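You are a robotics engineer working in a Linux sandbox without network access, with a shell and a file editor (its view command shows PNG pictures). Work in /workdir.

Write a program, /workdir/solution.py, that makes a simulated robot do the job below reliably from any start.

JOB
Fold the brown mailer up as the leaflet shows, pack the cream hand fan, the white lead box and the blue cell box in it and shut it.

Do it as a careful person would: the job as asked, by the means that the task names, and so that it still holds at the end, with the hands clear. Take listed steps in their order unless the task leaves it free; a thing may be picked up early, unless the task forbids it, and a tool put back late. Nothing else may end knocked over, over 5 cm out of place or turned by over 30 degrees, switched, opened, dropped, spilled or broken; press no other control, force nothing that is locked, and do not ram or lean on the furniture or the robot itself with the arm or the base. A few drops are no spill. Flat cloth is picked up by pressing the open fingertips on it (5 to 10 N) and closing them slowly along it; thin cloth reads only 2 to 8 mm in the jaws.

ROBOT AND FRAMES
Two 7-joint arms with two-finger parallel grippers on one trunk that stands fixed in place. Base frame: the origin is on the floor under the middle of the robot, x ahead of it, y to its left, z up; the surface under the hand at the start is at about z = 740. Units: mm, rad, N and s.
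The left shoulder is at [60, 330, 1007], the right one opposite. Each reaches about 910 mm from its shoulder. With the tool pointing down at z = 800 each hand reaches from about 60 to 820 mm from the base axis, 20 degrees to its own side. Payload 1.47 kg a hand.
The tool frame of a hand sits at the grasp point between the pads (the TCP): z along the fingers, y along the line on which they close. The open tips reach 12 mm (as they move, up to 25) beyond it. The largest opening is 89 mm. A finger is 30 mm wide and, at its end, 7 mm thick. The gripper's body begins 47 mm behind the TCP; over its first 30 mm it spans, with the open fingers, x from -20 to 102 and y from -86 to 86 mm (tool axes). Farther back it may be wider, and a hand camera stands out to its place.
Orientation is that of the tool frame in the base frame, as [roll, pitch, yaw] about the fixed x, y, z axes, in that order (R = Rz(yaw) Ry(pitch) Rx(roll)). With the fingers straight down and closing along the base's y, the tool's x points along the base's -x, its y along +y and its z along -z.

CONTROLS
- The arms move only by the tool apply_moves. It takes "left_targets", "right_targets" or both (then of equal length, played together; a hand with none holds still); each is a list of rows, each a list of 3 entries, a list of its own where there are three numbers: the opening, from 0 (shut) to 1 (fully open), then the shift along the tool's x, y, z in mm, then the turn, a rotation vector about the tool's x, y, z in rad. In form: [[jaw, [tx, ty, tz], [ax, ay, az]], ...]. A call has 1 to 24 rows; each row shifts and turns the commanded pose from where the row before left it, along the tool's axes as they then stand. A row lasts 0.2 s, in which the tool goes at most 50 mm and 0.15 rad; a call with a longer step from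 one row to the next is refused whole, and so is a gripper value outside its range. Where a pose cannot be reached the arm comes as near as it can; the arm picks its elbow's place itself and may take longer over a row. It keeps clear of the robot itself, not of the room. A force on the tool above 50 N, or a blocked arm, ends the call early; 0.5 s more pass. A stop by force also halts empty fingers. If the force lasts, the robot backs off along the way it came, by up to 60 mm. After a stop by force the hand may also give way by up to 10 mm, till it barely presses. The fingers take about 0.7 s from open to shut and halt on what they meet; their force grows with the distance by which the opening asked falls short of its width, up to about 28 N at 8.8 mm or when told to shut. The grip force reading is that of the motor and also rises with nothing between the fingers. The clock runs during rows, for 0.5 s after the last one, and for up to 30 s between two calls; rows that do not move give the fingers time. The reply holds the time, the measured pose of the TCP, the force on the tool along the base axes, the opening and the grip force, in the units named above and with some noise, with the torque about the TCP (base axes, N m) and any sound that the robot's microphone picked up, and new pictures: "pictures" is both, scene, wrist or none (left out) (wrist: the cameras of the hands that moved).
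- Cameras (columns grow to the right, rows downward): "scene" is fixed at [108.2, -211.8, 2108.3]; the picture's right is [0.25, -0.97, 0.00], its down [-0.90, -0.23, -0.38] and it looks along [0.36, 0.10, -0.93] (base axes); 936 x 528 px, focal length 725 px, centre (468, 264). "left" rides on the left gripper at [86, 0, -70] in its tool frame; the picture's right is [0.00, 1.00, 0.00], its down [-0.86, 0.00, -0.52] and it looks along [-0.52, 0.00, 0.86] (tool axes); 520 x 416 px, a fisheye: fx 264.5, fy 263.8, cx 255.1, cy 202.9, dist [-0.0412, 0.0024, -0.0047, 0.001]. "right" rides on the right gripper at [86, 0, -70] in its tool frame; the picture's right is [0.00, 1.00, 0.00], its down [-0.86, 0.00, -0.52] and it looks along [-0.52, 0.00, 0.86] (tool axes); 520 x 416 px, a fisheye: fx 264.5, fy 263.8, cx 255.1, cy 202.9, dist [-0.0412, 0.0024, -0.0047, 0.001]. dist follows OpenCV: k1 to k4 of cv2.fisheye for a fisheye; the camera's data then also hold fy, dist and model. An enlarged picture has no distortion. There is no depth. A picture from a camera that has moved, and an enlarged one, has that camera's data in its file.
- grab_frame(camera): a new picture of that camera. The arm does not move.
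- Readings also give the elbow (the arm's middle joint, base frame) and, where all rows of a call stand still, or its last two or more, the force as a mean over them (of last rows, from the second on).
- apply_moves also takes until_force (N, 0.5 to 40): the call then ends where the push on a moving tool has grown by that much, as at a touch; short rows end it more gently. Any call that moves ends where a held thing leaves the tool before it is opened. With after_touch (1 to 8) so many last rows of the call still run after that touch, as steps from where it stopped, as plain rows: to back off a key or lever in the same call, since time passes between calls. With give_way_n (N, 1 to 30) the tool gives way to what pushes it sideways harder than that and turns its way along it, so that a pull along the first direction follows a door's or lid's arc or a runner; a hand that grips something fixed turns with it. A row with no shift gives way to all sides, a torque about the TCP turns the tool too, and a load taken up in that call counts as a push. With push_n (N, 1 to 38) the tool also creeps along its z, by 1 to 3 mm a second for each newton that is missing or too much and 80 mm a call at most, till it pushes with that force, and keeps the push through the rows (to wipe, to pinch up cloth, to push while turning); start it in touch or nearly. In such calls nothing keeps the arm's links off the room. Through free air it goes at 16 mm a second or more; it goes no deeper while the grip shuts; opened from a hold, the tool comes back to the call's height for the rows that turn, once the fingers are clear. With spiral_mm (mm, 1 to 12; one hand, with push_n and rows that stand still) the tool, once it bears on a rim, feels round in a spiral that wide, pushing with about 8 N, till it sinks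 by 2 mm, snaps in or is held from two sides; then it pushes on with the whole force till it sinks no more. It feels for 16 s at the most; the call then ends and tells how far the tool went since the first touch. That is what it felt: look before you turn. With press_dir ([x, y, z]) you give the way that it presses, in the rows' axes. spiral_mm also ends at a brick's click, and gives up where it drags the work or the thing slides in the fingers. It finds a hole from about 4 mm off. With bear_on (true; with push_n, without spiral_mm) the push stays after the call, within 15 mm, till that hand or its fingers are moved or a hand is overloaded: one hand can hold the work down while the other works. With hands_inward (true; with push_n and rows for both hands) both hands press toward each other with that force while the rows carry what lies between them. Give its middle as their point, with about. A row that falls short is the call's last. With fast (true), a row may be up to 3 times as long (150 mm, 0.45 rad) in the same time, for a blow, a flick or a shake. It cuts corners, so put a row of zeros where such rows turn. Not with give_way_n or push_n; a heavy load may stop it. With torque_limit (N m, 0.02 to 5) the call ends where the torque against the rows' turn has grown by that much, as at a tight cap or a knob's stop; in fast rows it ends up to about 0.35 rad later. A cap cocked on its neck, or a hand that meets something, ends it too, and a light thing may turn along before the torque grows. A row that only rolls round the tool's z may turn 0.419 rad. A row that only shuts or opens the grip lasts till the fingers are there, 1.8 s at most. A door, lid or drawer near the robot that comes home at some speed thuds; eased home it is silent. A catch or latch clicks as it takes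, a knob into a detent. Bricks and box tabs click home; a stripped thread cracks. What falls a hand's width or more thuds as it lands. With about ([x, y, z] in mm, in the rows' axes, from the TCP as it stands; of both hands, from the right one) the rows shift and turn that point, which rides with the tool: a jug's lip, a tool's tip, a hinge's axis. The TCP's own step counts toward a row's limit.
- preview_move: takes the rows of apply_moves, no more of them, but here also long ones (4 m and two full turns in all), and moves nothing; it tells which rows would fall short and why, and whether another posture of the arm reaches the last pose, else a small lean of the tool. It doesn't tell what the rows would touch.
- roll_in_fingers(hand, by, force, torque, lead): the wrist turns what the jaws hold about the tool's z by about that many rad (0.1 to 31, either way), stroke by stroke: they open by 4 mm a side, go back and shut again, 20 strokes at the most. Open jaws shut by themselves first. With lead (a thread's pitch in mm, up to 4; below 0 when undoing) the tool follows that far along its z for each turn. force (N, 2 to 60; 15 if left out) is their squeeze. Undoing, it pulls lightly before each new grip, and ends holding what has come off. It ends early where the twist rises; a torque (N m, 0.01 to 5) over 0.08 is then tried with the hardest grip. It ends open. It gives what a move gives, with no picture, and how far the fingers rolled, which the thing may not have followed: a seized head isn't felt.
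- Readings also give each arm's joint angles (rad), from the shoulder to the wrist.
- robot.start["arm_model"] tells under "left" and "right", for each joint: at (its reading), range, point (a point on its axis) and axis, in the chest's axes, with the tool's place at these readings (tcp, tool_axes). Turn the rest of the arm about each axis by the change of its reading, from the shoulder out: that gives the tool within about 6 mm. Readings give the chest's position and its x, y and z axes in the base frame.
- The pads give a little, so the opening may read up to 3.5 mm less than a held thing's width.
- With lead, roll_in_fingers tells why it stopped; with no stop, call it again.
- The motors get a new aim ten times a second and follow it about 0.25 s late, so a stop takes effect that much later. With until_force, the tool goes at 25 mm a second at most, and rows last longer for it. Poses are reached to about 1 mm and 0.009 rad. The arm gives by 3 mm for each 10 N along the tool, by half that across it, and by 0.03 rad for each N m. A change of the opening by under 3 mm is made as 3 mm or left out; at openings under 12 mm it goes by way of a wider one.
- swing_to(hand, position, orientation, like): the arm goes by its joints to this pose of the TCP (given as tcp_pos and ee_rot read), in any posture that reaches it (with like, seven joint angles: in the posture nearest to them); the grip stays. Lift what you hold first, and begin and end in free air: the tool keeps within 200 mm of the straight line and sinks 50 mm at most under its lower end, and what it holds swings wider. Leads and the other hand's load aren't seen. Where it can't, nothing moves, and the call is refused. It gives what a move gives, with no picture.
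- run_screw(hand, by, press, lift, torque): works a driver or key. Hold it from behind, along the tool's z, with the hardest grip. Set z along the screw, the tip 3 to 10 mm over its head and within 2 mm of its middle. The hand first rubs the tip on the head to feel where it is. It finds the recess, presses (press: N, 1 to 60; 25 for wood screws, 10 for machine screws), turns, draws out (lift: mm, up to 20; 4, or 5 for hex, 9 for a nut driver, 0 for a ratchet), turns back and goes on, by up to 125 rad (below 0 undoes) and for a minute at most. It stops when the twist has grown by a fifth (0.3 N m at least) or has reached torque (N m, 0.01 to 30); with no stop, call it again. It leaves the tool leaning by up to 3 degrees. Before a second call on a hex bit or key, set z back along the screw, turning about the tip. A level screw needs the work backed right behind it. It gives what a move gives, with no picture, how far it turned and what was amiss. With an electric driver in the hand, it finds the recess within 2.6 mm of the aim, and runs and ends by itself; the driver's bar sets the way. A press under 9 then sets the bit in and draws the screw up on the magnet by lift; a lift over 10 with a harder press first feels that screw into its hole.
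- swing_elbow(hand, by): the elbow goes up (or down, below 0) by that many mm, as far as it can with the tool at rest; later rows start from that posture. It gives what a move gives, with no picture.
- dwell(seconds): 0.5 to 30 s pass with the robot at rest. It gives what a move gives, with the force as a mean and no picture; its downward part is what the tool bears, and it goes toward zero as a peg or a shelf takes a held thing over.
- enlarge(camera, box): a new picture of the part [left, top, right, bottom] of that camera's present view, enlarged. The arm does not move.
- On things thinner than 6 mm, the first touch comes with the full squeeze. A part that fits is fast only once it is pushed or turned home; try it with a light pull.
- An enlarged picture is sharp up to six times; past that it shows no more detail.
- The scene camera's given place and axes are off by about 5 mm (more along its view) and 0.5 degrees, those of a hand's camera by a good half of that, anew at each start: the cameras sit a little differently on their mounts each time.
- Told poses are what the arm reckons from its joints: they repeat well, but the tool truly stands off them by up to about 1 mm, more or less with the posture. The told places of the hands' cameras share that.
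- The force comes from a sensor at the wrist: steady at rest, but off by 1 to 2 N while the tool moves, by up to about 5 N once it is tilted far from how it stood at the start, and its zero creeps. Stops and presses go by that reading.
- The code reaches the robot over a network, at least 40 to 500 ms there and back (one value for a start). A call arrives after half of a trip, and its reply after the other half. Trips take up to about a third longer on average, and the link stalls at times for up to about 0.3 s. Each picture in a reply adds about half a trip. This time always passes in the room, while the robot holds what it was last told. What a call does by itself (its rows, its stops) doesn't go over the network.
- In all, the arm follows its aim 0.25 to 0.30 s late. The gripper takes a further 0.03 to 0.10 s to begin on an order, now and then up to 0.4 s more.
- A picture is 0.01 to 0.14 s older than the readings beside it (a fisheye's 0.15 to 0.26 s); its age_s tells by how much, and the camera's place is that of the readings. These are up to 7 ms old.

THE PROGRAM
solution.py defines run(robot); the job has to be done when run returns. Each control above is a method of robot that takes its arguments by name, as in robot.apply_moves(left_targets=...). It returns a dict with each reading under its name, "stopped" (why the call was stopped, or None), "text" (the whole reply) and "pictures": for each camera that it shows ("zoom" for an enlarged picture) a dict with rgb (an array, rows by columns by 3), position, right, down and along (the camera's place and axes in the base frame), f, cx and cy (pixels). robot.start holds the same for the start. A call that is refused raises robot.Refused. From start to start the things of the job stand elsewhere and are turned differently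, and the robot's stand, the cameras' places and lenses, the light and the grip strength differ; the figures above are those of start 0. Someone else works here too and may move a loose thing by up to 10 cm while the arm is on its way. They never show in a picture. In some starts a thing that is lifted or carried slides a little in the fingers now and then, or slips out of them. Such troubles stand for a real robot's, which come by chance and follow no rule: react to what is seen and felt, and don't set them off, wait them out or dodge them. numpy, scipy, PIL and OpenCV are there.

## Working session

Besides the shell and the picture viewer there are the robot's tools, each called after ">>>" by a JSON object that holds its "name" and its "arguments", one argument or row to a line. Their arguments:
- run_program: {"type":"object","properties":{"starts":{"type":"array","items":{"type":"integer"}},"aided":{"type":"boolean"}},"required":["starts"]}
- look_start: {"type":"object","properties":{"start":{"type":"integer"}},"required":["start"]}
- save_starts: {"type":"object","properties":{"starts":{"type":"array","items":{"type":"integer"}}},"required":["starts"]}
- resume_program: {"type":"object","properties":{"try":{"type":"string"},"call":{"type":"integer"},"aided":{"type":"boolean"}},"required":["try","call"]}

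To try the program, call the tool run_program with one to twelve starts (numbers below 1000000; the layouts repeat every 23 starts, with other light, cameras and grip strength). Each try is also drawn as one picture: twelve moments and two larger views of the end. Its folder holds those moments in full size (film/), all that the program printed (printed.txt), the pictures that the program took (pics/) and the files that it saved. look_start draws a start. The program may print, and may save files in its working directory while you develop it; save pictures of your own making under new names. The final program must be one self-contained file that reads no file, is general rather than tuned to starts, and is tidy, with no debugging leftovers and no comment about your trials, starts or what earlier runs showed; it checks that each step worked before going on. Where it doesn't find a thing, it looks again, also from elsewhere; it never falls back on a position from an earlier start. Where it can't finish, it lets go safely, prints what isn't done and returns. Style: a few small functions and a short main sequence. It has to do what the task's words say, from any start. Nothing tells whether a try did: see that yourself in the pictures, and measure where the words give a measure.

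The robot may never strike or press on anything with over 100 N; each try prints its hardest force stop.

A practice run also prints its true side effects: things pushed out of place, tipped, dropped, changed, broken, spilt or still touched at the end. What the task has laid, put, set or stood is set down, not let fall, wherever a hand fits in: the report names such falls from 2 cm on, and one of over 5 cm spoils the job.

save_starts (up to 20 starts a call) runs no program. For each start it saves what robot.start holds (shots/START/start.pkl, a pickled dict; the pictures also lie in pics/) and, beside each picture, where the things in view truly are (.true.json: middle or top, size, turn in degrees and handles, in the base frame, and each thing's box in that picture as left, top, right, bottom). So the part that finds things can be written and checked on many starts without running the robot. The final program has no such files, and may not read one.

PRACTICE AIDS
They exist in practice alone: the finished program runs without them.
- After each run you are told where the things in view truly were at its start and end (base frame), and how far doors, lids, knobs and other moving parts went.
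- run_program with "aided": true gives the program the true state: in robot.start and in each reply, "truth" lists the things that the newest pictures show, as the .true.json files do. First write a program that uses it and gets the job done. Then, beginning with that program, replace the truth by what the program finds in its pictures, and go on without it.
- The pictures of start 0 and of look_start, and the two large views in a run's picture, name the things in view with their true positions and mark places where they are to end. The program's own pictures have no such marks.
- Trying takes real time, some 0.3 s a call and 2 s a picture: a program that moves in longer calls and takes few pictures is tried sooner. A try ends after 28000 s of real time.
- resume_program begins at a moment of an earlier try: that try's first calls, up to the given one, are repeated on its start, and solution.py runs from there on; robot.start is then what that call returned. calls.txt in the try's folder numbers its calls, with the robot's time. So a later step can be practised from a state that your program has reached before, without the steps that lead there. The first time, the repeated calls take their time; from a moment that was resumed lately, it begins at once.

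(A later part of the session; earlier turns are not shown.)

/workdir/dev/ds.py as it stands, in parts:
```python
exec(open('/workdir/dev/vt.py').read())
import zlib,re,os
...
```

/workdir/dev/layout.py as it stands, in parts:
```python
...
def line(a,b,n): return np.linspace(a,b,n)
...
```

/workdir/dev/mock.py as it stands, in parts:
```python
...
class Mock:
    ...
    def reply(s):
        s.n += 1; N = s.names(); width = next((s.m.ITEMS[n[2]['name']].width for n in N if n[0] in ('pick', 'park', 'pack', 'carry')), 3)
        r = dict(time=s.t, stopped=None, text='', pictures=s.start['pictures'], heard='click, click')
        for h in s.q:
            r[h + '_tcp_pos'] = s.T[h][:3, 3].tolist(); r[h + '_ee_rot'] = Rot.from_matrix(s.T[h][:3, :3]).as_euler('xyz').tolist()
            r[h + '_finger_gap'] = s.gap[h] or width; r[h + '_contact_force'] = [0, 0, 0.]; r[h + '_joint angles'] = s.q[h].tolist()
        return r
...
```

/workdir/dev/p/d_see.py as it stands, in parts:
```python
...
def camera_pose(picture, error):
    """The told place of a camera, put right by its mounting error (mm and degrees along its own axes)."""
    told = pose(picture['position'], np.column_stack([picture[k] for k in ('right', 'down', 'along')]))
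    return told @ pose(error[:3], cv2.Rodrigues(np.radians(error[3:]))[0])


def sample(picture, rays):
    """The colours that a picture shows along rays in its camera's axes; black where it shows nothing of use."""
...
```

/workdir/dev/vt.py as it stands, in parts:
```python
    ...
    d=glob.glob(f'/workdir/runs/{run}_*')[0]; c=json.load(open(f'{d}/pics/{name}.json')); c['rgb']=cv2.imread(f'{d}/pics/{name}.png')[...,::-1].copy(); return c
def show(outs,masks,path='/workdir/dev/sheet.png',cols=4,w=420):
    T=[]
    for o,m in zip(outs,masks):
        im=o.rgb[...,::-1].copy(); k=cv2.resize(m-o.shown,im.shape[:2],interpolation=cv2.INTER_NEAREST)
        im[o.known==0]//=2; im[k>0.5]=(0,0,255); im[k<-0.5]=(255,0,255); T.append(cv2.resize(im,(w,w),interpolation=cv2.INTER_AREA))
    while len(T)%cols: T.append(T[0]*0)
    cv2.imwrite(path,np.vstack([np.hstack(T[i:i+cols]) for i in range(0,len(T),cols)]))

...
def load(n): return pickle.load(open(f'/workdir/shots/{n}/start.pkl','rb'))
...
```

>>> {"name": "run_program", "arguments": {
  "starts": [6,7,4,9,10,13],
  "aided": true
}}

```text
start 6: the program ran to its end; ended at 201 s after 105 calls; force stops 0; side effects: none; picture: runs/056_start6/film.png
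truly, at the start (base frame, mm): brown mailer middle [530.0, -21.0, 741.0], turned -84.0 degrees; cream hand fan middle [668.0, 297.0, 761.0], turned -102.0 degrees; brown mailer inside top [534.0, -20.0, 743.0], turned -84.0 degrees; white lead box middle [662.0, -371.0, 750.0], turned 111.0 degrees; blue cell box middle [692.0, -220.0, 751.0], turned -122.0 degrees; brown mailer left front ear middle [407.0, 118.0, 741.0], turned to -0.0 degrees (shut 90.0, open 0.0); brown mailer left outer wall middle [515.0, 131.0, 741.0], turned to 0.0 degrees (shut 90.0, open 0.0); brown mailer left wall top middle [511.0, 168.0, 741.0], turned to 0.0 degrees (shut 90.0, open 0.0); brown mailer left inner wall middle [508.0, 205.0, 741.0], turned to 0.0 degrees (shut 90.0, open 0.0); brown mailer front wall middle [420.0, -32.0, 741.0], turned to 0.0 degrees (shut 90.0, open 0.0); brown mailer left back ear middle [624.0, 139.0, 741.0], turned to 0.0 degrees (shut 90.0, open 0.0); brown mailer back wall middle [640.0, -10.0, 741.0], turned to -0.0 degrees (shut 90.0, open 0.0); brown mailer right front ear middle [436.0, -181.0, 741.0], turned to -0.0 degrees (shut 90.0, open 0.0); brown mailer right outer wall middle [545.0, -172.0, 741.0], turned to 0.0 degrees (shut 90.0, open 0.0); brown mailer right wall top middle [549.0, -210.0, 741.0], turned to 0.0 degrees (shut 90.0, open 0.0); brown mailer right inner wall middle [552.0, -246.0, 741.0], turned to 0.0 degrees (shut 90.0, open 0.0)
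truly, at the end (base frame, mm): brown mailer middle [533.0, -17.0, 741.0], turned -88.0 degrees; cream hand fan middle [628.0, 424.0, 761.0], turned -101.0 degrees; brown mailer inside top [537.0, -17.0, 743.0], turned -88.0 degrees; white lead box middle [662.0, -371.0, 750.0], turned 111.0 degrees; blue cell box middle [570.0, -360.0, 751.0], turned -122.0 degrees; brown mailer right inner wall middle [540.0, -244.0, 742.0], turned to -0.0 degrees (shut 90.0, open 0.0); brown mailer left inner wall middle [527.0, 209.0, 742.0], turned to -0.0 degrees (shut 90.0, open 0.0); brown mailer right wall top middle [539.0, -207.0, 742.0], turned to -0.0 degrees (shut 90.0, open 0.0); brown mailer left front ear middle [420.0, 129.0, 742.0], turned to 0.3 degrees (shut 90.0, open 0.0); brown mailer left wall top middle [528.0, 172.0, 742.0], turned to -0.0 degrees (shut 90.0, open 0.0); brown mailer right front ear middle [428.0, -170.0, 742.0], turned to 0.0 degrees (shut 90.0, open 0.0); brown mailer right outer wall middle [538.0, -170.0, 742.0], turned to 0.1 degrees (shut 90.0, open 0.0); brown mailer left outer wall middle [529.0, 135.0, 742.0], turned to 0.1 degrees (shut 90.0, open 0.0); brown mailer right back ear middle [647.0, -164.0, 742.0], turned to 0.0 degrees (shut 90.0, open 0.0); brown mailer left back ear middle [638.0, 135.0, 742.0], turned to 0.0 degrees (shut 90.0, open 0.0)
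truly, parts that move: brown mailer left front ear turns from 90 (shut) to 0 (open) degrees: -0 at the start, -0 to 0.4 on the way, 0.3 at the end; brown mailer left outer wall turns from 90 (shut) to 0 (open) degrees: 0 at the start, 0 to 0.1 on the way, 0.1 at the end; brown mailer left wall top turns from 90 (shut) to 0 (open) degrees: 0 at the start, 0 to 0 on the way, -0 at the end; brown mailer left inner wall turns from 90 (shut) to 0 (open) degrees: 0 at the start, 0 to 0 on the way, -0 at the end; brown mailer front wall turns from 90 (shut) to 0 (open) degrees: 0 at the start, 0 to 0.3 on the way, 0 at the end; brown mailer left back ear turns from 90 (shut) to 0 (open) degrees: 0 at the start, 0 to 0 on the way, 0 at the end; brown mailer back wall turns from 90 (shut) to 0 (open) degrees: -0 at the start, -0 to -0 on the way, 0 at the end; brown mailer right front ear turns from 90 (shut) to 0 (open) degrees: -0 at the start, -0 to -0 on the way, 0 at the end
Trouble in trying to raise the front wall: stopped in row 3 (right hand): the held thing left the tool; the commanded pose is now the measured one
Trouble in trying to raise the front wall: stopped in row 3 (right hand): the held thing left the tool; the commanded pose is now the measured one
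Not done: could not raise the front wall
['== raise the front wall'] 234s real

start 7: the program ran to its end; ended at 653 s after 331 calls; force stops 0; side effects: none; picture: runs/056_start7/film.png
truly, at the start (base frame, mm): brown mailer middle [495.0, 70.0, 741.0], turned -87.0 degrees; cream hand fan middle [539.0, 416.0, 761.0], turned -115.0 degrees; brown mailer inside top [499.0, 70.0, 743.0], turned -87.0 degrees; white lead box middle [433.0, -248.0, 750.0], turned 146.0 degrees; blue cell box middle [538.0, -222.0, 751.0], turned -4.0 degrees; brown mailer left inner wall middle [482.0, 296.0, 741.0], turned to 0.0 degrees (shut 90.0, open 0.0); brown mailer left wall top middle [484.0, 260.0, 741.0], turned to 0.0 degrees (shut 90.0, open 0.0); brown mailer left outer wall middle [486.0, 222.0, 741.0], turned to 0.0 degrees (shut 90.0, open 0.0); brown mailer right wall top middle [506.0, -119.0, 741.0], turned to 0.0 degrees (shut 90.0, open 0.0); brown mailer right front ear middle [395.0, -86.0, 741.0], turned to -0.0 degrees (shut 90.0, open 0.0); brown mailer right outer wall middle [504.0, -82.0, 741.0], turned to 0.0 degrees (shut 90.0, open 0.0); brown mailer right inner wall middle [508.0, -156.0, 741.0], turned to 0.0 degrees (shut 90.0, open 0.0); brown mailer left front ear middle [377.0, 213.0, 741.0], turned to -0.0 degrees (shut 90.0, open 0.0); brown mailer left back ear middle [595.0, 226.0, 741.0], turned to 0.0 degrees (shut 90.0, open 0.0); brown mailer right back ear middle [613.0, -73.0, 741.0], turned to 0.0 degrees (shut 90.0, open 0.0); brown mailer front wall middle [385.0, 64.0, 741.0], turned to 0.0 degrees (shut 90.0, open 0.0)
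truly, at the end (base frame, mm): brown mailer middle [452.0, 7.0, 741.0], turned -88.0 degrees; brown mailer inside top [456.0, 7.0, 743.0], turned -88.0 degrees; brown mailer right wall top middle [455.0, -108.0, 810.0], turned to 85.4 degrees (shut 90.0, open 0.0); brown mailer left wall top middle [448.0, 122.0, 810.0], turned to 86.2 degrees (shut 90.0, open 0.0); brown mailer right front ear middle [413.0, -109.0, 775.0], turned to 89.6 degrees (shut 90.0, open 0.0); brown mailer right lid wing middle [454.0, -99.0, 782.0], turned to 92.2 degrees (shut 90.0, open 0.0); brown mailer right outer wall middle [455.0, -112.0, 776.0], turned to 89.6 degrees (shut 90.0, open 0.0); brown mailer left outer wall middle [448.0, 125.0, 776.0], turned to 89.6 degrees (shut 90.0, open 0.0); brown mailer right inner wall middle [455.0, -104.0, 776.0], turned to 94.0 degrees (shut 90.0, open 0.0); brown mailer left lid wing middle [447.0, 109.0, 782.0], turned to 100.9 degrees (shut 90.0, open 0.0); brown mailer left inner wall middle [448.0, 118.0, 776.0], turned to 93.2 degrees (shut 90.0, open 0.0); brown mailer right back ear middle [496.0, -107.0, 774.0], turned to 89.7 degrees (shut 90.0, open 0.0); brown mailer left back ear middle [489.0, 123.0, 774.0], turned to 89.7 degrees (shut 90.0, open 0.0); brown mailer lid middle [452.0, 7.0, 808.0], turned to 90.3 degrees (shut 90.0, open 0.0); brown mailer tuck flap middle [378.0, 5.0, 775.0], turned to 89.4 degrees (shut 90.0, open 0.0); brown mailer front wall middle [375.0, 5.0, 775.0], turned to 89.2 degrees (shut 90.0, open 0.0)
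truly, parts that move: brown mailer left inner wall turns from 90 (shut) to 0 (open) degrees: 0 at the start, 0 to 107.9 on the way, 93.2 at the end; brown mailer left wall top turns from 90 (shut) to 0 (open) degrees: 0 at the start, 0 to 99 on the way, 86.2 at the end; brown mailer left outer wall turns from 90 (shut) to 0 (open) degrees: 0 at the start, -0.1 to 90.1 on the way, 89.6 at the end; brown mailer right wall top turns from 90 (shut) to 0 (open) degrees: 0 at the start, 0 to 98.4 on the way, 85.4 at the end; brown mailer right front ear turns from 90 (shut) to 0 (open) degrees: -0 at the start, -11.8 to 157.4 on the way, 89.6 at the end; brown mailer right outer wall turns from 90 (shut) to 0 (open) degrees: 0 at the start, -0.1 to 89.9 on the way, 89.6 at the end; brown mailer right inner wall turns from 90 (shut) to 0 (open) degrees: 0 at the start, 0 to 108.4 on the way, 94 at the end; brown mailer left front ear turns from 90 (shut) to 0 (open) degrees: -0 at the start, -11.8 to 157.7 on the way, 89.6 at the end
Trouble in trying to raise the front wall: stopped in row 3 (right hand): the held thing left the tool; the commanded pose is now the measured one
Trouble in trying to raise the front wall: stopped in row 3 (right hand): the held thing left the tool; the commanded pose is now the measured one
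Trouble in trying to raise the front wall: stopped in row 3 (right hand): the held thing left the tool; the commanded pose is now the measured one
['== shut the lid'] 1055s real

start 4: the program ran to its end; ended at 596 s after 291 calls; force stops 0; side effects: none; picture: runs/056_start4/film.png
truly, at the start (base frame, mm): brown mailer middle [452.0, 93.0, 741.0], turned -78.0 degrees; cream hand fan middle [442.0, 408.0, 761.0], turned -61.0 degrees; brown mailer inside top [456.0, 94.0, 743.0], turned -78.0 degrees; white lead box middle [655.0, -174.0, 750.0], turned -120.0 degrees; blue cell box middle [485.0, -258.0, 751.0], turned -162.0 degrees; brown mailer right inner wall middle [499.0, -129.0, 741.0], turned to 0.0 degrees (shut 90.0, open 0.0); brown mailer right wall top middle [491.0, -93.0, 741.0], turned to 0.0 degrees (shut 90.0, open 0.0); brown mailer right front ear middle [376.0, -76.0, 741.0], turned to -0.0 degrees (shut 90.0, open 0.0); brown mailer right outer wall middle [484.0, -56.0, 741.0], turned to 0.0 degrees (shut 90.0, open 0.0); brown mailer left outer wall middle [420.0, 242.0, 741.0], turned to 0.0 degrees (shut 90.0, open 0.0); brown mailer left wall top middle [413.0, 279.0, 741.0], turned to 0.0 degrees (shut 90.0, open 0.0); brown mailer left front ear middle [314.0, 217.0, 741.0], turned to -0.0 degrees (shut 90.0, open 0.0); brown mailer right back ear middle [590.0, -31.0, 741.0], turned to 0.0 degrees (shut 90.0, open 0.0); brown mailer left back ear middle [528.0, 262.0, 741.0], turned to 0.0 degrees (shut 90.0, open 0.0); brown mailer left inner wall middle [405.0, 315.0, 741.0], turned to 0.0 degrees (shut 90.0, open 0.0); brown mailer front wall middle [344.0, 70.0, 741.0], turned to 0.0 degrees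 (shut 90.0, open 0.0)
truly, at the end (base frame, mm): brown mailer middle [456.0, 7.0, 741.0], turned -88.0 degrees; blue cell box middle [449.0, -51.0, 754.0], turned 109.0 degrees; brown mailer left wall top middle [451.0, 122.0, 810.0], turned to 86.7 degrees (shut 90.0, open 0.0); brown mailer right wall top middle [461.0, -108.0, 810.0], turned to 86.5 degrees (shut 90.0, open 0.0); brown mailer right front ear middle [419.0, -110.0, 775.0], turned to 89.6 degrees (shut 90.0, open 0.0); brown mailer left outer wall middle [451.0, 125.0, 776.0], turned to 89.6 degrees (shut 90.0, open 0.0); brown mailer left lid wing middle [450.0, 109.0, 782.0], turned to 99.1 degrees (shut 90.0, open 0.0); brown mailer right lid wing middle [459.0, -99.0, 782.0], turned to 93.0 degrees (shut 90.0, open 0.0); brown mailer right outer wall middle [461.0, -112.0, 776.0], turned to 89.6 degrees (shut 90.0, open 0.0); brown mailer left inner wall middle [451.0, 118.0, 776.0], turned to 92.7 degrees (shut 90.0, open 0.0); brown mailer right inner wall middle [461.0, -105.0, 776.0], turned to 92.9 degrees (shut 90.0, open 0.0); brown mailer left back ear middle [492.0, 123.0, 774.0], turned to 89.7 degrees (shut 90.0, open 0.0); brown mailer right back ear middle [502.0, -107.0, 774.0], turned to 89.7 degrees (shut 90.0, open 0.0); brown mailer lid middle [456.0, 7.0, 808.0], turned to 90.2 degrees (shut 90.0, open 0.0); brown mailer tuck flap middle [382.0, 4.0, 776.0], turned to 89.5 degrees (shut 90.0, open 0.0); brown mailer front wall middle [379.0, 3.0, 775.0], turned to 89.2 degrees (shut 90.0, open 0.0)
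truly, parts that move: brown mailer right inner wall turns from 90 (shut) to 0 (open) degrees: 0 at the start, 0 to 107.2 on the way, 92.9 at the end; brown mailer right wall top turns from 90 (shut) to 0 (open) degrees: 0 at the start, 0 to 98.4 on the way, 86.5 at the end; brown mailer right front ear turns from 90 (shut) to 0 (open) degrees: -0 at the start, -12.2 to 158.7 on the way, 89.6 at the end; brown mailer right outer wall turns from 90 (shut) to 0 (open) degrees: 0 at the start, -0.1 to 89.9 on the way, 89.6 at the end; brown mailer left outer wall turns from 90 (shut) to 0 (open) degrees: 0 at the start, -0.1 to 90.1 on the way, 89.6 at the end; brown mailer left wall top turns from 90 (shut) to 0 (open) degrees: 0 at the start, 0 to 99 on the way, 86.7 at the end; brown mailer left front ear turns from 90 (shut) to 0 (open) degrees: -0 at the start, -12.2 to 157 on the way, 89.6 at the end; brown mailer right back ear turns from 90 (shut) to 0 (open) degrees: 0 at the start, -74.5 to 160.9 on the way, 89.7 at the end
Trouble in trying to raise the front wall: stopped in row 3 (right hand): the held thing left the tool; the commanded pose is now the measured one
['== shut the lid'] 935s real

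start 9: the program ran to its end; ended at 643 s after 282 calls; force stops 0; side effects: none; picture: runs/056_start9/film.png
truly, at the start (base frame, mm): brown mailer middle [416.0, 52.0, 741.0], turned -85.0 degrees; cream hand fan middle [602.0, 395.0, 761.0], turned -81.0 degrees; brown mailer inside top [420.0, 52.0, 743.0], turned -85.0 degrees; white lead box middle [567.0, -196.0, 750.0], turned -133.0 degrees; blue cell box middle [682.0, -169.0, 751.0], turned -70.0 degrees; brown mailer right wall top middle [434.0, -137.0, 741.0], turned to 0.0 degrees (shut 90.0, open 0.0); brown mailer right outer wall middle [430.0, -100.0, 741.0], turned to 0.0 degrees (shut 90.0, open 0.0); brown mailer right inner wall middle [437.0, -174.0, 741.0], turned to 0.0 degrees (shut 90.0, open 0.0); brown mailer right back ear middle [539.0, -87.0, 741.0], turned to 0.0 degrees (shut 90.0, open 0.0); brown mailer right front ear middle [321.0, -108.0, 741.0], turned to -0.0 degrees (shut 90.0, open 0.0); brown mailer left outer wall middle [401.0, 204.0, 741.0], turned to 0.0 degrees (shut 90.0, open 0.0); brown mailer left wall top middle [398.0, 241.0, 741.0], turned to 0.0 degrees (shut 90.0, open 0.0); brown mailer left inner wall middle [394.0, 278.0, 741.0], turned to 0.0 degrees (shut 90.0, open 0.0); brown mailer left back ear middle [510.0, 212.0, 741.0], turned to 0.0 degrees (shut 90.0, open 0.0); brown mailer back wall middle [526.0, 63.0, 741.0], turned to -0.0 degrees (shut 90.0, open 0.0); brown mailer right lid wing middle [649.0, -59.0, 741.0], turned to 0.0 degrees (shut 90.0, open 0.0)
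truly, at the end (base frame, mm): brown mailer middle [450.0, 17.0, 741.0], turned -86.0 degrees; cream hand fan middle [454.0, 30.0, 764.0], turned 37.0 degrees; brown mailer inside top [454.0, 18.0, 743.0], turned -86.0 degrees; white lead box middle [404.0, -38.0, 753.0], turned 94.0 degrees; brown mailer right wall top middle [458.0, -97.0, 810.0], turned to 80.6 degrees (shut 90.0, open 0.0); brown mailer left wall top middle [441.0, 132.0, 810.0], turned to 79.4 degrees (shut 90.0, open 0.0); brown mailer right front ear middle [416.0, -100.0, 775.0], turned to 89.6 degrees (shut 90.0, open 0.0); brown mailer right outer wall middle [459.0, -101.0, 776.0], turned to 89.7 degrees (shut 90.0, open 0.0); brown mailer left outer wall middle [441.0, 136.0, 776.0], turned to 89.7 degrees (shut 90.0, open 0.0); brown mailer right lid wing middle [456.0, -85.0, 783.0], turned to 100.7 degrees (shut 90.0, open 0.0); brown mailer left lid wing middle [441.0, 120.0, 782.0], turned to 98.9 degrees (shut 90.0, open 0.0); brown mailer right inner wall middle [458.0, -94.0, 777.0], turned to 98.7 degrees (shut 90.0, open 0.0); brown mailer left inner wall middle [442.0, 129.0, 777.0], turned to 99.9 degrees (shut 90.0, open 0.0); brown mailer right back ear middle [499.0, -94.0, 774.0], turned to 89.7 degrees (shut 90.0, open 0.0); brown mailer left back ear middle [482.0, 135.0, 774.0], turned to 89.7 degrees (shut 90.0, open 0.0); brown mailer lid middle [450.0, 17.0, 808.0], turned to 90.1 degrees (shut 90.0, open 0.0)
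truly, parts that move: brown mailer right wall top turns from 90 (shut) to 0 (open) degrees: 0 at the start, 0 to 98.8 on the way, 80.6 at the end; brown mailer right outer wall turns from 90 (shut) to 0 (open) degrees: 0 at the start, 0 to 90 on the way, 89.7 at the end; brown mailer right inner wall turns from 90 (shut) to 0 (open) degrees: 0 at the start, 0 to 107.6 on the way, 98.7 at the end; brown mailer right back ear turns from 90 (shut) to 0 (open) degrees: 0 at the start, -74.6 to 156 on the way, 89.7 at the end; brown mailer right front ear turns from 90 (shut) to 0 (open) degrees: -0 at the start, -8.2 to 159 on the way, 89.6 at the end; brown mailer left outer wall turns from 90 (shut) to 0 (open) degrees: 0 at the start, -0.1 to 90.1 on the way, 89.7 at the end; brown mailer left wall top turns from 90 (shut) to 0 (open) degrees: 0 at the start, 0 to 98.7 on the way, 79.4 at the end; brown mailer left inner wall turns from 90 (shut) to 0 (open) degrees: 0 at the start, 0 to 106.9 on the way, 99.9 at the end
Trouble in trying to raise the front wall: stopped in row 3 (right hand): the held thing left the tool; the commanded pose is now the measured one
['== shut the lid'] 955s real

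start 10: the program ran to its end; ended at 185 s after 101 calls; force stops 0; side effects: none; picture: runs/056_start10/film.png
truly, at the start (base frame, mm): brown mailer middle [378.0, 1.0, 741.0], turned -82.0 degrees; cream hand fan middle [364.0, 380.0, 761.0], turned -123.0 degrees; brown mailer inside top [382.0, 1.0, 743.0], turned -82.0 degrees; white lead box middle [549.0, -243.0, 750.0], turned -88.0 degrees; blue cell box middle [289.0, -343.0, 751.0], turned 120.0 degrees; brown mailer left back ear middle [466.0, 164.0, 741.0], turned to 0.0 degrees (shut 90.0, open 0.0); brown mailer left outer wall middle [357.0, 152.0, 741.0], turned to 0.0 degrees (shut 90.0, open 0.0); brown mailer right back ear middle [507.0, -133.0, 741.0], turned to 0.0 degrees (shut 90.0, open 0.0); brown mailer left wall top middle [352.0, 189.0, 741.0], turned to 0.0 degrees (shut 90.0, open 0.0); brown mailer back wall middle [488.0, 16.0, 741.0], turned to -0.0 degrees (shut 90.0, open 0.0); brown mailer left lid wing middle [580.0, 162.0, 741.0], turned to 0.0 degrees (shut 90.0, open 0.0); brown mailer right inner wall middle [409.0, -224.0, 741.0], turned to 0.0 degrees (shut 90.0, open 0.0); brown mailer left inner wall middle [347.0, 225.0, 741.0], turned to 0.0 degrees (shut 90.0, open 0.0); brown mailer right wall top middle [404.0, -187.0, 741.0], turned to 0.0 degrees (shut 90.0, open 0.0); brown mailer right lid wing middle [616.0, -101.0, 741.0], turned to 0.0 degrees (shut 90.0, open 0.0); brown mailer right outer wall middle [399.0, -150.0, 741.0], turned to 0.0 degrees (shut 90.0, open 0.0)
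truly, at the end (base frame, mm): brown mailer middle [341.0, -88.0, 741.0], turned -81.0 degrees; cream hand fan middle [364.0, 380.0, 761.0], turned -123.0 degrees; brown mailer inside top [345.0, -88.0, 743.0], turned -81.0 degrees; white lead box middle [551.0, -357.0, 750.0], turned -88.0 degrees; blue cell box middle [351.0, -438.0, 751.0], turned 120.0 degrees; brown mailer left inner wall middle [304.0, 136.0, 742.0], turned to -0.0 degrees (shut 90.0, open 0.0); brown mailer right inner wall middle [377.0, -312.0, 742.0], turned to -0.0 degrees (shut 90.0, open 0.0); brown mailer left wall top middle [310.0, 99.0, 742.0], turned to -0.0 degrees (shut 90.0, open 0.0); brown mailer right wall top middle [371.0, -276.0, 742.0], turned to 0.0 degrees (shut 90.0, open 0.0); brown mailer left front ear middle [209.0, 42.0, 742.0], turned to 0.0 degrees (shut 90.0, open 0.0); brown mailer right front ear middle [257.0, -254.0, 742.0], turned to 0.0 degrees (shut 90.0, open 0.0); brown mailer left outer wall middle [316.0, 62.0, 742.0], turned to 0.1 degrees (shut 90.0, open 0.0); brown mailer right outer wall middle [365.0, -239.0, 742.0], turned to 0.0 degrees (shut 90.0, open 0.0); brown mailer right back ear middle [472.0, -219.0, 742.0], turned to 0.0 degrees (shut 90.0, open 0.0); brown mailer left back ear middle [424.0, 77.0, 742.0], turned to 0.0 degrees (shut 90.0, open 0.0)
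truly, parts that move: brown mailer left back ear turns from 90 (shut) to 0 (open) degrees: 0 at the start, 0 to 0 on the way, 0 at the end; brown mailer left outer wall turns from 90 (shut) to 0 (open) degrees: 0 at the start, 0 to 0.1 on the way, 0.1 at the end; brown mailer right back ear turns from 90 (shut) to 0 (open) degrees: 0 at the start, 0 to 0 on the way, 0 at the end; brown mailer left wall top turns from 90 (shut) to 0 (open) degrees: 0 at the start, 0 to 0 on the way, -0 at the end; brown mailer back wall turns from 90 (shut) to 0 (open) degrees: -0 at the start, -0 to -0 on the way, 0 at the end; brown mailer left lid wing turns from 90 (shut) to 0 (open) degrees: 0 at the start, 0 to 0.1 on the way, 0.1 at the end; brown mailer right inner wall turns from 90 (shut) to 0 (open) degrees: 0 at the start, 0 to 0 on the way, -0 at the end; brown mailer left inner wall turns from 90 (shut) to 0 (open) degrees: 0 at the start, 0 to 0 on the way, -0 at the end
Trouble in trying to raise the front wall: an arm falls short of its aim
Trouble in trying to raise the front wall: an arm falls short of its aim
Trouble in trying to raise the front wall: an arm falls short of its aim
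Not done: could not raise the front wall
['== raise the front wall'] 236s real

start 13: the program ran to its end; ended at 579 s after 269 calls; force stops 0; side effects: none; picture: runs/056_start13/film.png
truly, at the start (base frame, mm): brown mailer middle [508.0, -63.0, 741.0], turned -86.0 degrees; cream hand fan middle [608.0, 305.0, 761.0], turned -69.0 degrees; brown mailer inside top [512.0, -62.0, 743.0], turned -86.0 degrees; white lead box middle [643.0, -390.0, 750.0], turned -64.0 degrees; blue cell box middle [718.0, -297.0, 751.0], turned -61.0 degrees; brown mailer left wall top middle [495.0, 127.0, 741.0], turned to 0.0 degrees (shut 90.0, open 0.0); brown mailer left outer wall middle [497.0, 90.0, 741.0], turned to 0.0 degrees (shut 90.0, open 0.0); brown mailer left inner wall middle [492.0, 164.0, 741.0], turned to 0.0 degrees (shut 90.0, open 0.0); brown mailer left front ear middle [389.0, 79.0, 741.0], turned to -0.0 degrees (shut 90.0, open 0.0); brown mailer left back ear middle [606.0, 95.0, 741.0], turned to 0.0 degrees (shut 90.0, open 0.0); brown mailer right inner wall middle [524.0, -289.0, 741.0], turned to 0.0 degrees (shut 90.0, open 0.0); brown mailer right front ear middle [410.0, -220.0, 741.0], turned to -0.0 degrees (shut 90.0, open 0.0); brown mailer right wall top middle [521.0, -252.0, 741.0], turned to 0.0 degrees (shut 90.0, open 0.0); brown mailer right outer wall middle [519.0, -215.0, 741.0], turned to 0.0 degrees (shut 90.0, open 0.0); brown mailer front wall middle [398.0, -70.0, 741.0], turned to 0.0 degrees (shut 90.0, open 0.0); brown mailer back wall middle [618.0, -55.0, 741.0], turned to -0.0 degrees (shut 90.0, open 0.0)
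truly, at the end (base frame, mm): brown mailer middle [505.0, 1.0, 741.0], turned -91.0 degrees; cream hand fan middle [508.0, 17.0, 764.0], turned 26.0 degrees; brown mailer inside top [509.0, 0.0, 743.0], turned -91.0 degrees; white lead box middle [451.0, -53.0, 753.0], turned -91.0 degrees; blue cell box middle [494.0, -56.0, 754.0], turned -75.0 degrees; brown mailer tuck flap middle [560.0, 0.0, 977.0], turned to 56.1 degrees (shut 90.0, open 0.0); brown mailer right lid wing middle [556.0, -106.0, 887.0], turned to 93.3 degrees (shut 90.0, open 0.0); brown mailer left lid wing middle [561.0, 101.0, 887.0], turned to 103.5 degrees (shut 90.0, open 0.0); brown mailer lid middle [584.0, -1.0, 884.0], turned to -1.3 degrees (shut 90.0, open 0.0); brown mailer right wall top middle [503.0, -115.0, 810.0], turned to 86.2 degrees (shut 90.0, open 0.0); brown mailer left wall top middle [508.0, 116.0, 810.0], turned to 85.8 degrees (shut 90.0, open 0.0); brown mailer right outer wall middle [503.0, -118.0, 776.0], turned to 89.6 degrees (shut 90.0, open 0.0); brown mailer left outer wall middle [508.0, 119.0, 776.0], turned to 89.6 degrees (shut 90.0, open 0.0); brown mailer right inner wall middle [503.0, -111.0, 776.0], turned to 93.2 degrees (shut 90.0, open 0.0); brown mailer left inner wall middle [508.0, 112.0, 776.0], turned to 93.6 degrees (shut 90.0, open 0.0); brown mailer right back ear middle [545.0, -115.0, 774.0], turned to 89.6 degrees (shut 90.0, open 0.0)
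truly, parts that move: brown mailer left wall top turns from 90 (shut) to 0 (open) degrees: 0 at the start, 0 to 98.8 on the way, 85.8 at the end; brown mailer left outer wall turns from 90 (shut) to 0 (open) degrees: 0 at the start, -0.1 to 90 on the way, 89.6 at the end; brown mailer left inner wall turns from 90 (shut) to 0 (open) degrees: 0 at the start, 0 to 106.9 on the way, 93.6 at the end; brown mailer left front ear turns from 90 (shut) to 0 (open) degrees: -0 at the start, -17.8 to 158.4 on the way, 89.6 at the end; brown mailer left back ear turns from 90 (shut) to 0 (open) degrees: 0 at the start, -73.9 to 157.3 on the way, 89.6 at the end; brown mailer right inner wall turns from 90 (shut) to 0 (open) degrees: 0 at the start, 0 to 106.1 on the way, 93.2 at the end; brown mailer right front ear turns from 90 (shut) to 0 (open) degrees: -0 at the start, -17.8 to 159.2 on the way, 89.6 at the end; brown mailer right wall top turns from 90 (shut) to 0 (open) degrees: 0 at the start, 0 to 98.7 on the way, 86.2 at the end
Trouble in trying to raise the front wall: stopped in row 3 (right hand): the held thing left the tool; the commanded pose is now the measured one
Trouble in trying to shut the lid: an arm falls short of its aim
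Not done: the mailer does not look as it should
['== shut the lid'] 904s real
```

```bash
cd /workdir; cat > dev/cut <<'E'
#!/bin/bash
# cut RUNDIR FROM TO [N]: a part of a log
sed -n "/$2/,/$3/p" /workdir/runs/$1/log.txt | grep -v -E "raise_elbow|view_from|drag_to_edge" | sed 's/; the commanded.*//; s/the force on the tool changed by asked./touch/' | cut -c1-${5:-190} | head -${4:-60}
E
chmod +x dev/cut; dev/cut 056_start6 '== raise the front' 'XXX' 48; echo; dev/cut 056_start10 '== raise the front' 'XXX' 16 260
```

```text
== raise the front wall
38 t82 fold_front_wall:694 l[ -98 -110   97] F[ 0 -1  0] g88 r[25 42 40] F[-1  0  0] g64
39 t84 fold_front_wall:695 r[25 42 13] F[-1  0  0] g64
40 t85 fold_front_wall:695 r[25 43  9] F[ 2 -8 21] g66
41 t86 fold_front_wall:695 r[25 41  9] F[-1 -1 18] g65
42 t87 fold_front_wall:696 l[ -98 -110   27] F[0 0 0] g88
43 t89 fold_front_wall:697 l[ -98 -102    3] F[0 0 0] g88
44 t90 fold_front_wall:698 l[-98 -99   3] F[ 0 -1  0] g88 !! stopped in row 5 (left hand): touch
felt -1.43
45 t93 fold_front_wall:701 l[-98 -82  47] F[ 0 -1  0] g88
46 t95 fold_front_wall:702 l[-98  -6  65] F[0 0 0] g88
47 t98 fold_front_wall:703 l[-98  16  43] F[0 0 0] g88
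48 t100 fold_front_wall:704 l[-98 -66 122] F[-1 -1  0] g88
49 t101 fold_front_wall:705 r[26 37 68] F[-1 -1  0] g63 !! stopped in row 3 (right hand): the held thing left the tool
50 t102 let_go:181 l[-98 -88 189] F[ 0 -1  0] g88
51 t104 let_go:181 r[ 56  36 132] F[-1  0  0] g63
LOOK [534.1 -18.4 -85.6] moved [-1.   3.1 -1.3] miss 0.003 seen 0.98 l=-1 f=1 b=0 | true d=[ 0.5 -1.2 -0.4] t0 
== raise the front wall
57 t115 fold_front_wall:694 l[ -98 -110   98] F[0 0 0] g88 r[25 42 39] F[-1  0  0] g64
58 t117 fold_front_wall:695 r[26 42 13] F[-1  0  0] g64
59 t118 fold_front_wall:695 r[25 44  8] F[ 2 -7 20] g66
60 t120 fold_front_wall:695 r[26 41  9] F[-1  0  0] g64 !! stopped in row 3 (right hand): the held thing left the tool
61 t120 fold_front_wall:696 l[ -98 -110   28] F[0 0 0] g88
62 t122 fold_front_wall:697 l[ -98 -102    4] F[0 0 0] g88
63 t125 fold_front_wall:698 l[-98 -87   5] F[ 0 -1  0] g88
felt 12
64 t127 fold_front_wall:701 l[-98 -81  46] F[ 0 -1  0] g88
65 t130 fold_front_wall:702 l[-98  -7  65] F[0 0 0] g88
66 t132 fold_front_wall:703 l[-99  16  43] F[0 0 0] g88
67 t134 fold_front_wall:704 l[-98 -66 123] F[0 0 0] g88
68 t135 fold_front_wall:705 r[ 26  40 120] F[-1  0  0] g64
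LOOK [550.4 -18.2 -87.1] moved [ 1.1 16.2 -1.5] miss 0.003 seen 0.99 l=-1 f=2 b=0 | true d=[ 0.7 -1.4  0.1] t0 
== raise the front wall
drag [ -1.  -19.9   0. ]
LOOK [530.6 -18.2 -87.1] moved [ -1.  -19.8  -0. ] miss 0.004 seen 0.98 l=-1 f=4 b=0 | true d=[ 0.7 -0.6  0.1] t0 
85 t168 fold_front_wall:694 l[ -97 -110   99] F[0 0 0] g88 r[26 41 38] F[-1  0  0] g64
86 t169 fold_front_wall:695 r[26 41 13] F[-1  0  0] g64
87 t171 fold_front_wall:695 r[26 42  9] F[ 2 -7 21] g66
88 t173 fold_front_wall:695 r[25 42  9] F[-1 -2 18] g66
89 t174 fold_front_wall:696 l[ -98 -111   29] F[0 0 0] g88
90 t175 fold_front_wall:697 l[ -98 -102    5] F[0 0 0] g88
91 t177 fold_front_wall:698 l[-98 -99   5] F[0 0 0] g88 !! stopped in row 5 (left hand): touch
felt -1.1
92 t179 fold_front_wall:701 l[-98 -82  47] F[0 0 0] g88
93 t182 fold_front_wall:702 l[-98  -7  65] F[0 0 0] g88
94 t184 fold_front_wall:703 l[-98  16  43] F[0 0 0] g88
95 t186 fold_front_wall:704 l[-98 -66 122] F[0 0 0] g88
96 t187 fold_front_wall:705 r[26 38 67] F[ 0  0 -1] g63 !! stopped in row 3 (right hand): the held thing left the tool

== raise the front wall
drag [ 93.8 -52.3   0. ]
LOOK [341.  -74.  -80.9] moved [ 68.5 -47.3   1.2] miss 0.005 seen 0.98 l=-1 f=7 b=1 | true d=[-0.2 -1.  -0.1] t0 
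drag [19.7 -3.4  0. ]
LOOK [341.  -88.2 -80.6] moved [14.  -2.3  0.3] miss 0.005 seen 0.99 l=-1 f=5 b=1 | true d=[-0.2  0.  -0.4] t0 
61 t121 fold_front_wall:694 l[ -97 -110   97] F[1 0 1] g89 r[25 42 40] F[1 0 0] g64
62 t122 fold_front_wall:695 r[25 42 14] F[0 0 0] g64
63 t124 fold_front_wall:695 r[24 43  8] F[ 0 -4 19] g67
64 t125 fold_front_wall:695 r[25 42  8] F[ 0 -2 20] g67
65 t126 fold_front_wall:696 l[ -98 -109   28] F[ 1 -1  1] g89
66 t128 fold_front_wall:697 l[ -98 -104   10] F[1 0 1] g89 !! left hand out of reach, approached as far as the arm can: row 5 (row 5: the arm would meet the robot's body; short by 5.0 mm and 0.0 rad)
67 t129 let_go:181 r[42 40 37] F[0 0 0] g64 !! stopped in row 3 (right hand): the held thing left the tool
68 t130 let_go:181 l[ -99 -126   77] F[1 0 0] g89
LOOK [340.4 -88.2 -80.5] moved [-0.1 -0.6  0. ] miss 0.006 seen 0.99 l=-2 f=4 b=1 | true d=[-0.1  0.6 -0.5] t0 
== raise the front wall
74 t143 fold_front_wall:694 l[ -98 -110   97] F[ 1 -1  1] g89 r[24 42 39] F[0 0 0] g64
```

```bash
cd /workdir; for r in 7 4 9 13; do echo "# $r"; dev/cut 056_start$r '== raise the front' '== raise the back' 200 130 | grep -E "felt|:69[58]|:70[123]|LOOK" | grep -v "l=.* f=[-0-9] b=.*t0 $" | awk '!/:695/ || /F\[ ?[-0-9]+ +[-0-9]+ [12][0-9]/' ; done; grep -c click runs/056_start*/log.txt; grep click runs/056_start9/log.txt runs/056_start4/log.txt | cut -c1-250
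```

```text
# 7
LOOK [435.6 -42.6 -84.9] moved [108.5 -67.7   1.4] miss 0.005 seen 0.98 l=-1 f=-1 b=-0 | true d=[ 0.2 -1.6 -0.1] t0 
63 t129 fold_front_wall:695 r[24 42  8] F[ 1 -5 20] g66
64 t130 fold_front_wall:695 r[24 42  8] F[ 1 -3 20] g66
67 t134 fold_front_wall:698 l[ -96 -100    6] F[ 1 -1  0] g89 !! stopped in row 5 (left hand): touch
felt -2.17
68 t136 fold_front_wall:701 l[-98 -82  48] F[1 0 0] g89
69 t139 fold_front_wall:702 l[-97  -6  65] F[ 0 -1  0] g89
70 t141 fold_front_wall:703 l[-97  15  43] F[0 0 0] g89
82 t162 fold_front_wall:695 r[25 43  9] F[ 3 -5 20] g66
83 t163 fold_front_wall:695 r[26 42  9] F[ 0 -2 20] g66
86 t167 fold_front_wall:698 l[-99 -99   4] F[1 0 0] g89 !! stopped in row 5 (left hand): touch
felt -1.13
87 t169 fold_front_wall:701 l[-98 -83  46] F[1 0 0] g89
88 t172 fold_front_wall:702 l[-98  -7  65] F[1 0 0] g89
89 t174 fold_front_wall:703 l[-98  16  43] F[1 0 0] g89
112 t212 fold_front_wall:695 r[25 43  8] F[ 1 -6 20] g66
113 t213 fold_front_wall:695 r[25 42  8] F[ 0 -2 19] g65
116 t217 fold_front_wall:698 l[-98 -99   5] F[0 0 0] g89 !! stopped in row 5 (left hand): touch
felt -1.27
117 t219 fold_front_wall:701 l[-100  -86   44] F[-2 -5 -3] g89
118 t222 fold_front_wall:702 l[-97  -9  66] F[ 1 -4  2] g89
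119 t224 fold_front_wall:703 l[-96  12  46] F[ 0 -7  7] g90
LOOK [439.4 -78.8 -88.7] moved [-0.4  6.3 -1.9] miss 0.005 seen 0.99 l=-1 f=72 b=-0 | true d=[ 0.2 -0.4 -0.3] t0 fw=72
# 4
72 t142 fold_front_wall:695 r[25 43  9] F[ 0 -6 20] g67
73 t143 fold_front_wall:695 r[25 42  9] F[-1 -2 19] g66
76 t147 fold_front_wall:698 l[ -98 -100    4] F[0 0 0] g89 !! stopped in row 5 (left hand): touch
felt -1.45
77 t149 fold_front_wall:701 l[-100  -86   45] F[-3 -5 -3] g89
78 t152 fold_front_wall:702 l[-96  -8  68] F[ 0 -3  4] g89
79 t154 fold_front_wall:703 l[-96  12  47] F[-1 -6  7] g90
LOOK [446.1 -35.5 -77.2] moved [-0.7  5.1 -1.6] miss 0.005 seen 0.99 l=1 f=72 b=-1 | true d=[-0.7 -0.9 -0.8] t0 fw=72
# 9
63 t141 fold_front_wall:695 r[24 43  8] F[ 2 -5 20] g68
64 t142 fold_front_wall:695 r[25 42  8] F[ 0 -2 19] g67
67 t147 fold_front_wall:698 l[-98 -98   5] F[0 1 0] g89 !! stopped in row 5 (left hand): touch
felt 0.0697
68 t150 fold_front_wall:701 l[-100  -85   45] F[-2 -4 -2] g89
69 t152 fold_front_wall:702 l[-97  -8  67] F[ 0 -1  4] g89
70 t155 fold_front_wall:703 l[-96  14  47] F[ 0 -3  7] g90
LOOK [440.9 -62.  -83.3] moved [-0.9  6.9 -1.8] miss 0.009 seen 1.00 l=2 f=71 b=-2 | true d=[-0.2 -0.9 -0.7] t0 fw=72
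# 13
LOOK [528.1 -61.3 -86.2] moved [ 0.8 20.3 -0.1] miss 0.003 seen 0.99 l=-1 f=-0 b=0 | true d=[-0.4 -0.1  0.2] t0 
51 t111 fold_front_wall:695 r[26 43  8] F[ 2 -7 20] g67
52 t112 fold_front_wall:695 r[25 41  8] F[-1 -2 19] g66
55 t117 fold_front_wall:698 l[ -98 -100    5] F[0 0 0] g89 !! stopped in row 4 (left hand): touch
felt -1.53
56 t120 fold_front_wall:701 l[-100  -86   45] F[-2 -5 -2] g89
57 t122 fold_front_wall:702 l[-97  -7  67] F[-1 -2  4] g89
58 t125 fold_front_wall:703 l[-96  13  47] F[-2 -7  8] g90
LOOK [529.3 -60.3 -87. ] moved [-1.   1.2 -0.8] miss 0.007 seen 0.99 l=-2 f=73 b=1 | true d=[-0.3  0.7 -0. ] t0 fw=74 lfe=-4 rfe=-
runs/056_start10/log.txt:0
runs/056_start13/log.txt:2
runs/056_start4/log.txt:2
runs/056_start6/log.txt:0
runs/056_start7/log.txt:2
runs/056_start9/log.txt:1
runs/056_start9/log.txt:181 t425 fold_side:824 l[-125  -13   20] F[18 -3 -2] g0 !! click, click
runs/056_start4/log.txt:171 t355 fold_side:827 r[113 -10  71] F[ 1 -1  2] g0 !! stopped in row 8 (right hand): the force on the tool changed by asked.; the commanded pose !! click, click
runs/056_start4/log.txt:193 t401 fold_side:827 l[-113  -10   71] F[ 0 -2  3] g0 !! stopped in row 8 (left hand): the force on the tool changed by asked.; the commanded pose  !! click, click
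```

```bash
cd /workdir; ls runs/056_start10/pics | tr '\n' ' '; python3 - <<'E'
exec(open('/workdir/dev/vt.py').read())
import zlib
t=pickle.load(open('runs/056_start10/tape.pkl','rb'))
R=[pickle.loads(zlib.decompress(b)) for n,b in t]
sc=[r['pictures'] for r in R if r.get('pictures') and 'scene' in r['pictures']]
def ortho(p):
    y,x=np.meshgrid(np.arange(450,-451,-1.5),np.arange(450,-200,-1.5))
    T=np.linalg.inv(camera_pose(p,np.zeros(6))); P=np.dstack([x,y,np.full_like(x,740),np.ones_like(x)])@T.T
    im=np.uint8(np.clip(sample(p,P[...,:3])*1.3,0,255))[...,::-1].copy()
    for k in range(-400,401,100):
        cv2.line(im,(int((450-k)/1.5),0),(int((450-k)/1.5),8),(0,255,255)); cv2.line(im,(0,int((450-k)/1.5)),(8,int((450-k)/1.5)),(0,255,255)); cv2.putText(im,str(k),(10,int((450-k)/1.5)+4),0,0.4,(0,255,255))
    return im
cv2.imwrite('dev/sheet.png',np.hstack([ortho(sc[3]['left']),ortho(sc[3]['right']),ortho(sc[3]['scene'])]))
E
```

```text
000_left.json 000_left.png 000_right.json 000_right.png 000_scene.json 000_scene.png 008_left.json 008_left.png 008_right.json 008_right.png 008_scene.json 008_scene.png 013_left.json 013_left.png 013_right.json 013_right.png 013_scene.json 013_scene.png 018_left.json 018_left.png 018_right.json 018_right.png 018_scene.json 018_scene.png 019_right.json 019_right.png 022_right.json 022_right.png 031_right.json 031_right.png 034_right.json 034_right.png 048_left.json 048_left.png 048_right.json 048_right.png 063_left.json 063_left.png 063_right.json 063_right.png 077_left.json 077_left.png 077_right.json 077_right.png 093_left.json 093_left.png 093_right.json 093_right.png 108_left.json 108_left.png 108_right.json 108_right.png 124_left.json 124_left.png 124_right.json 124_right.png 
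```

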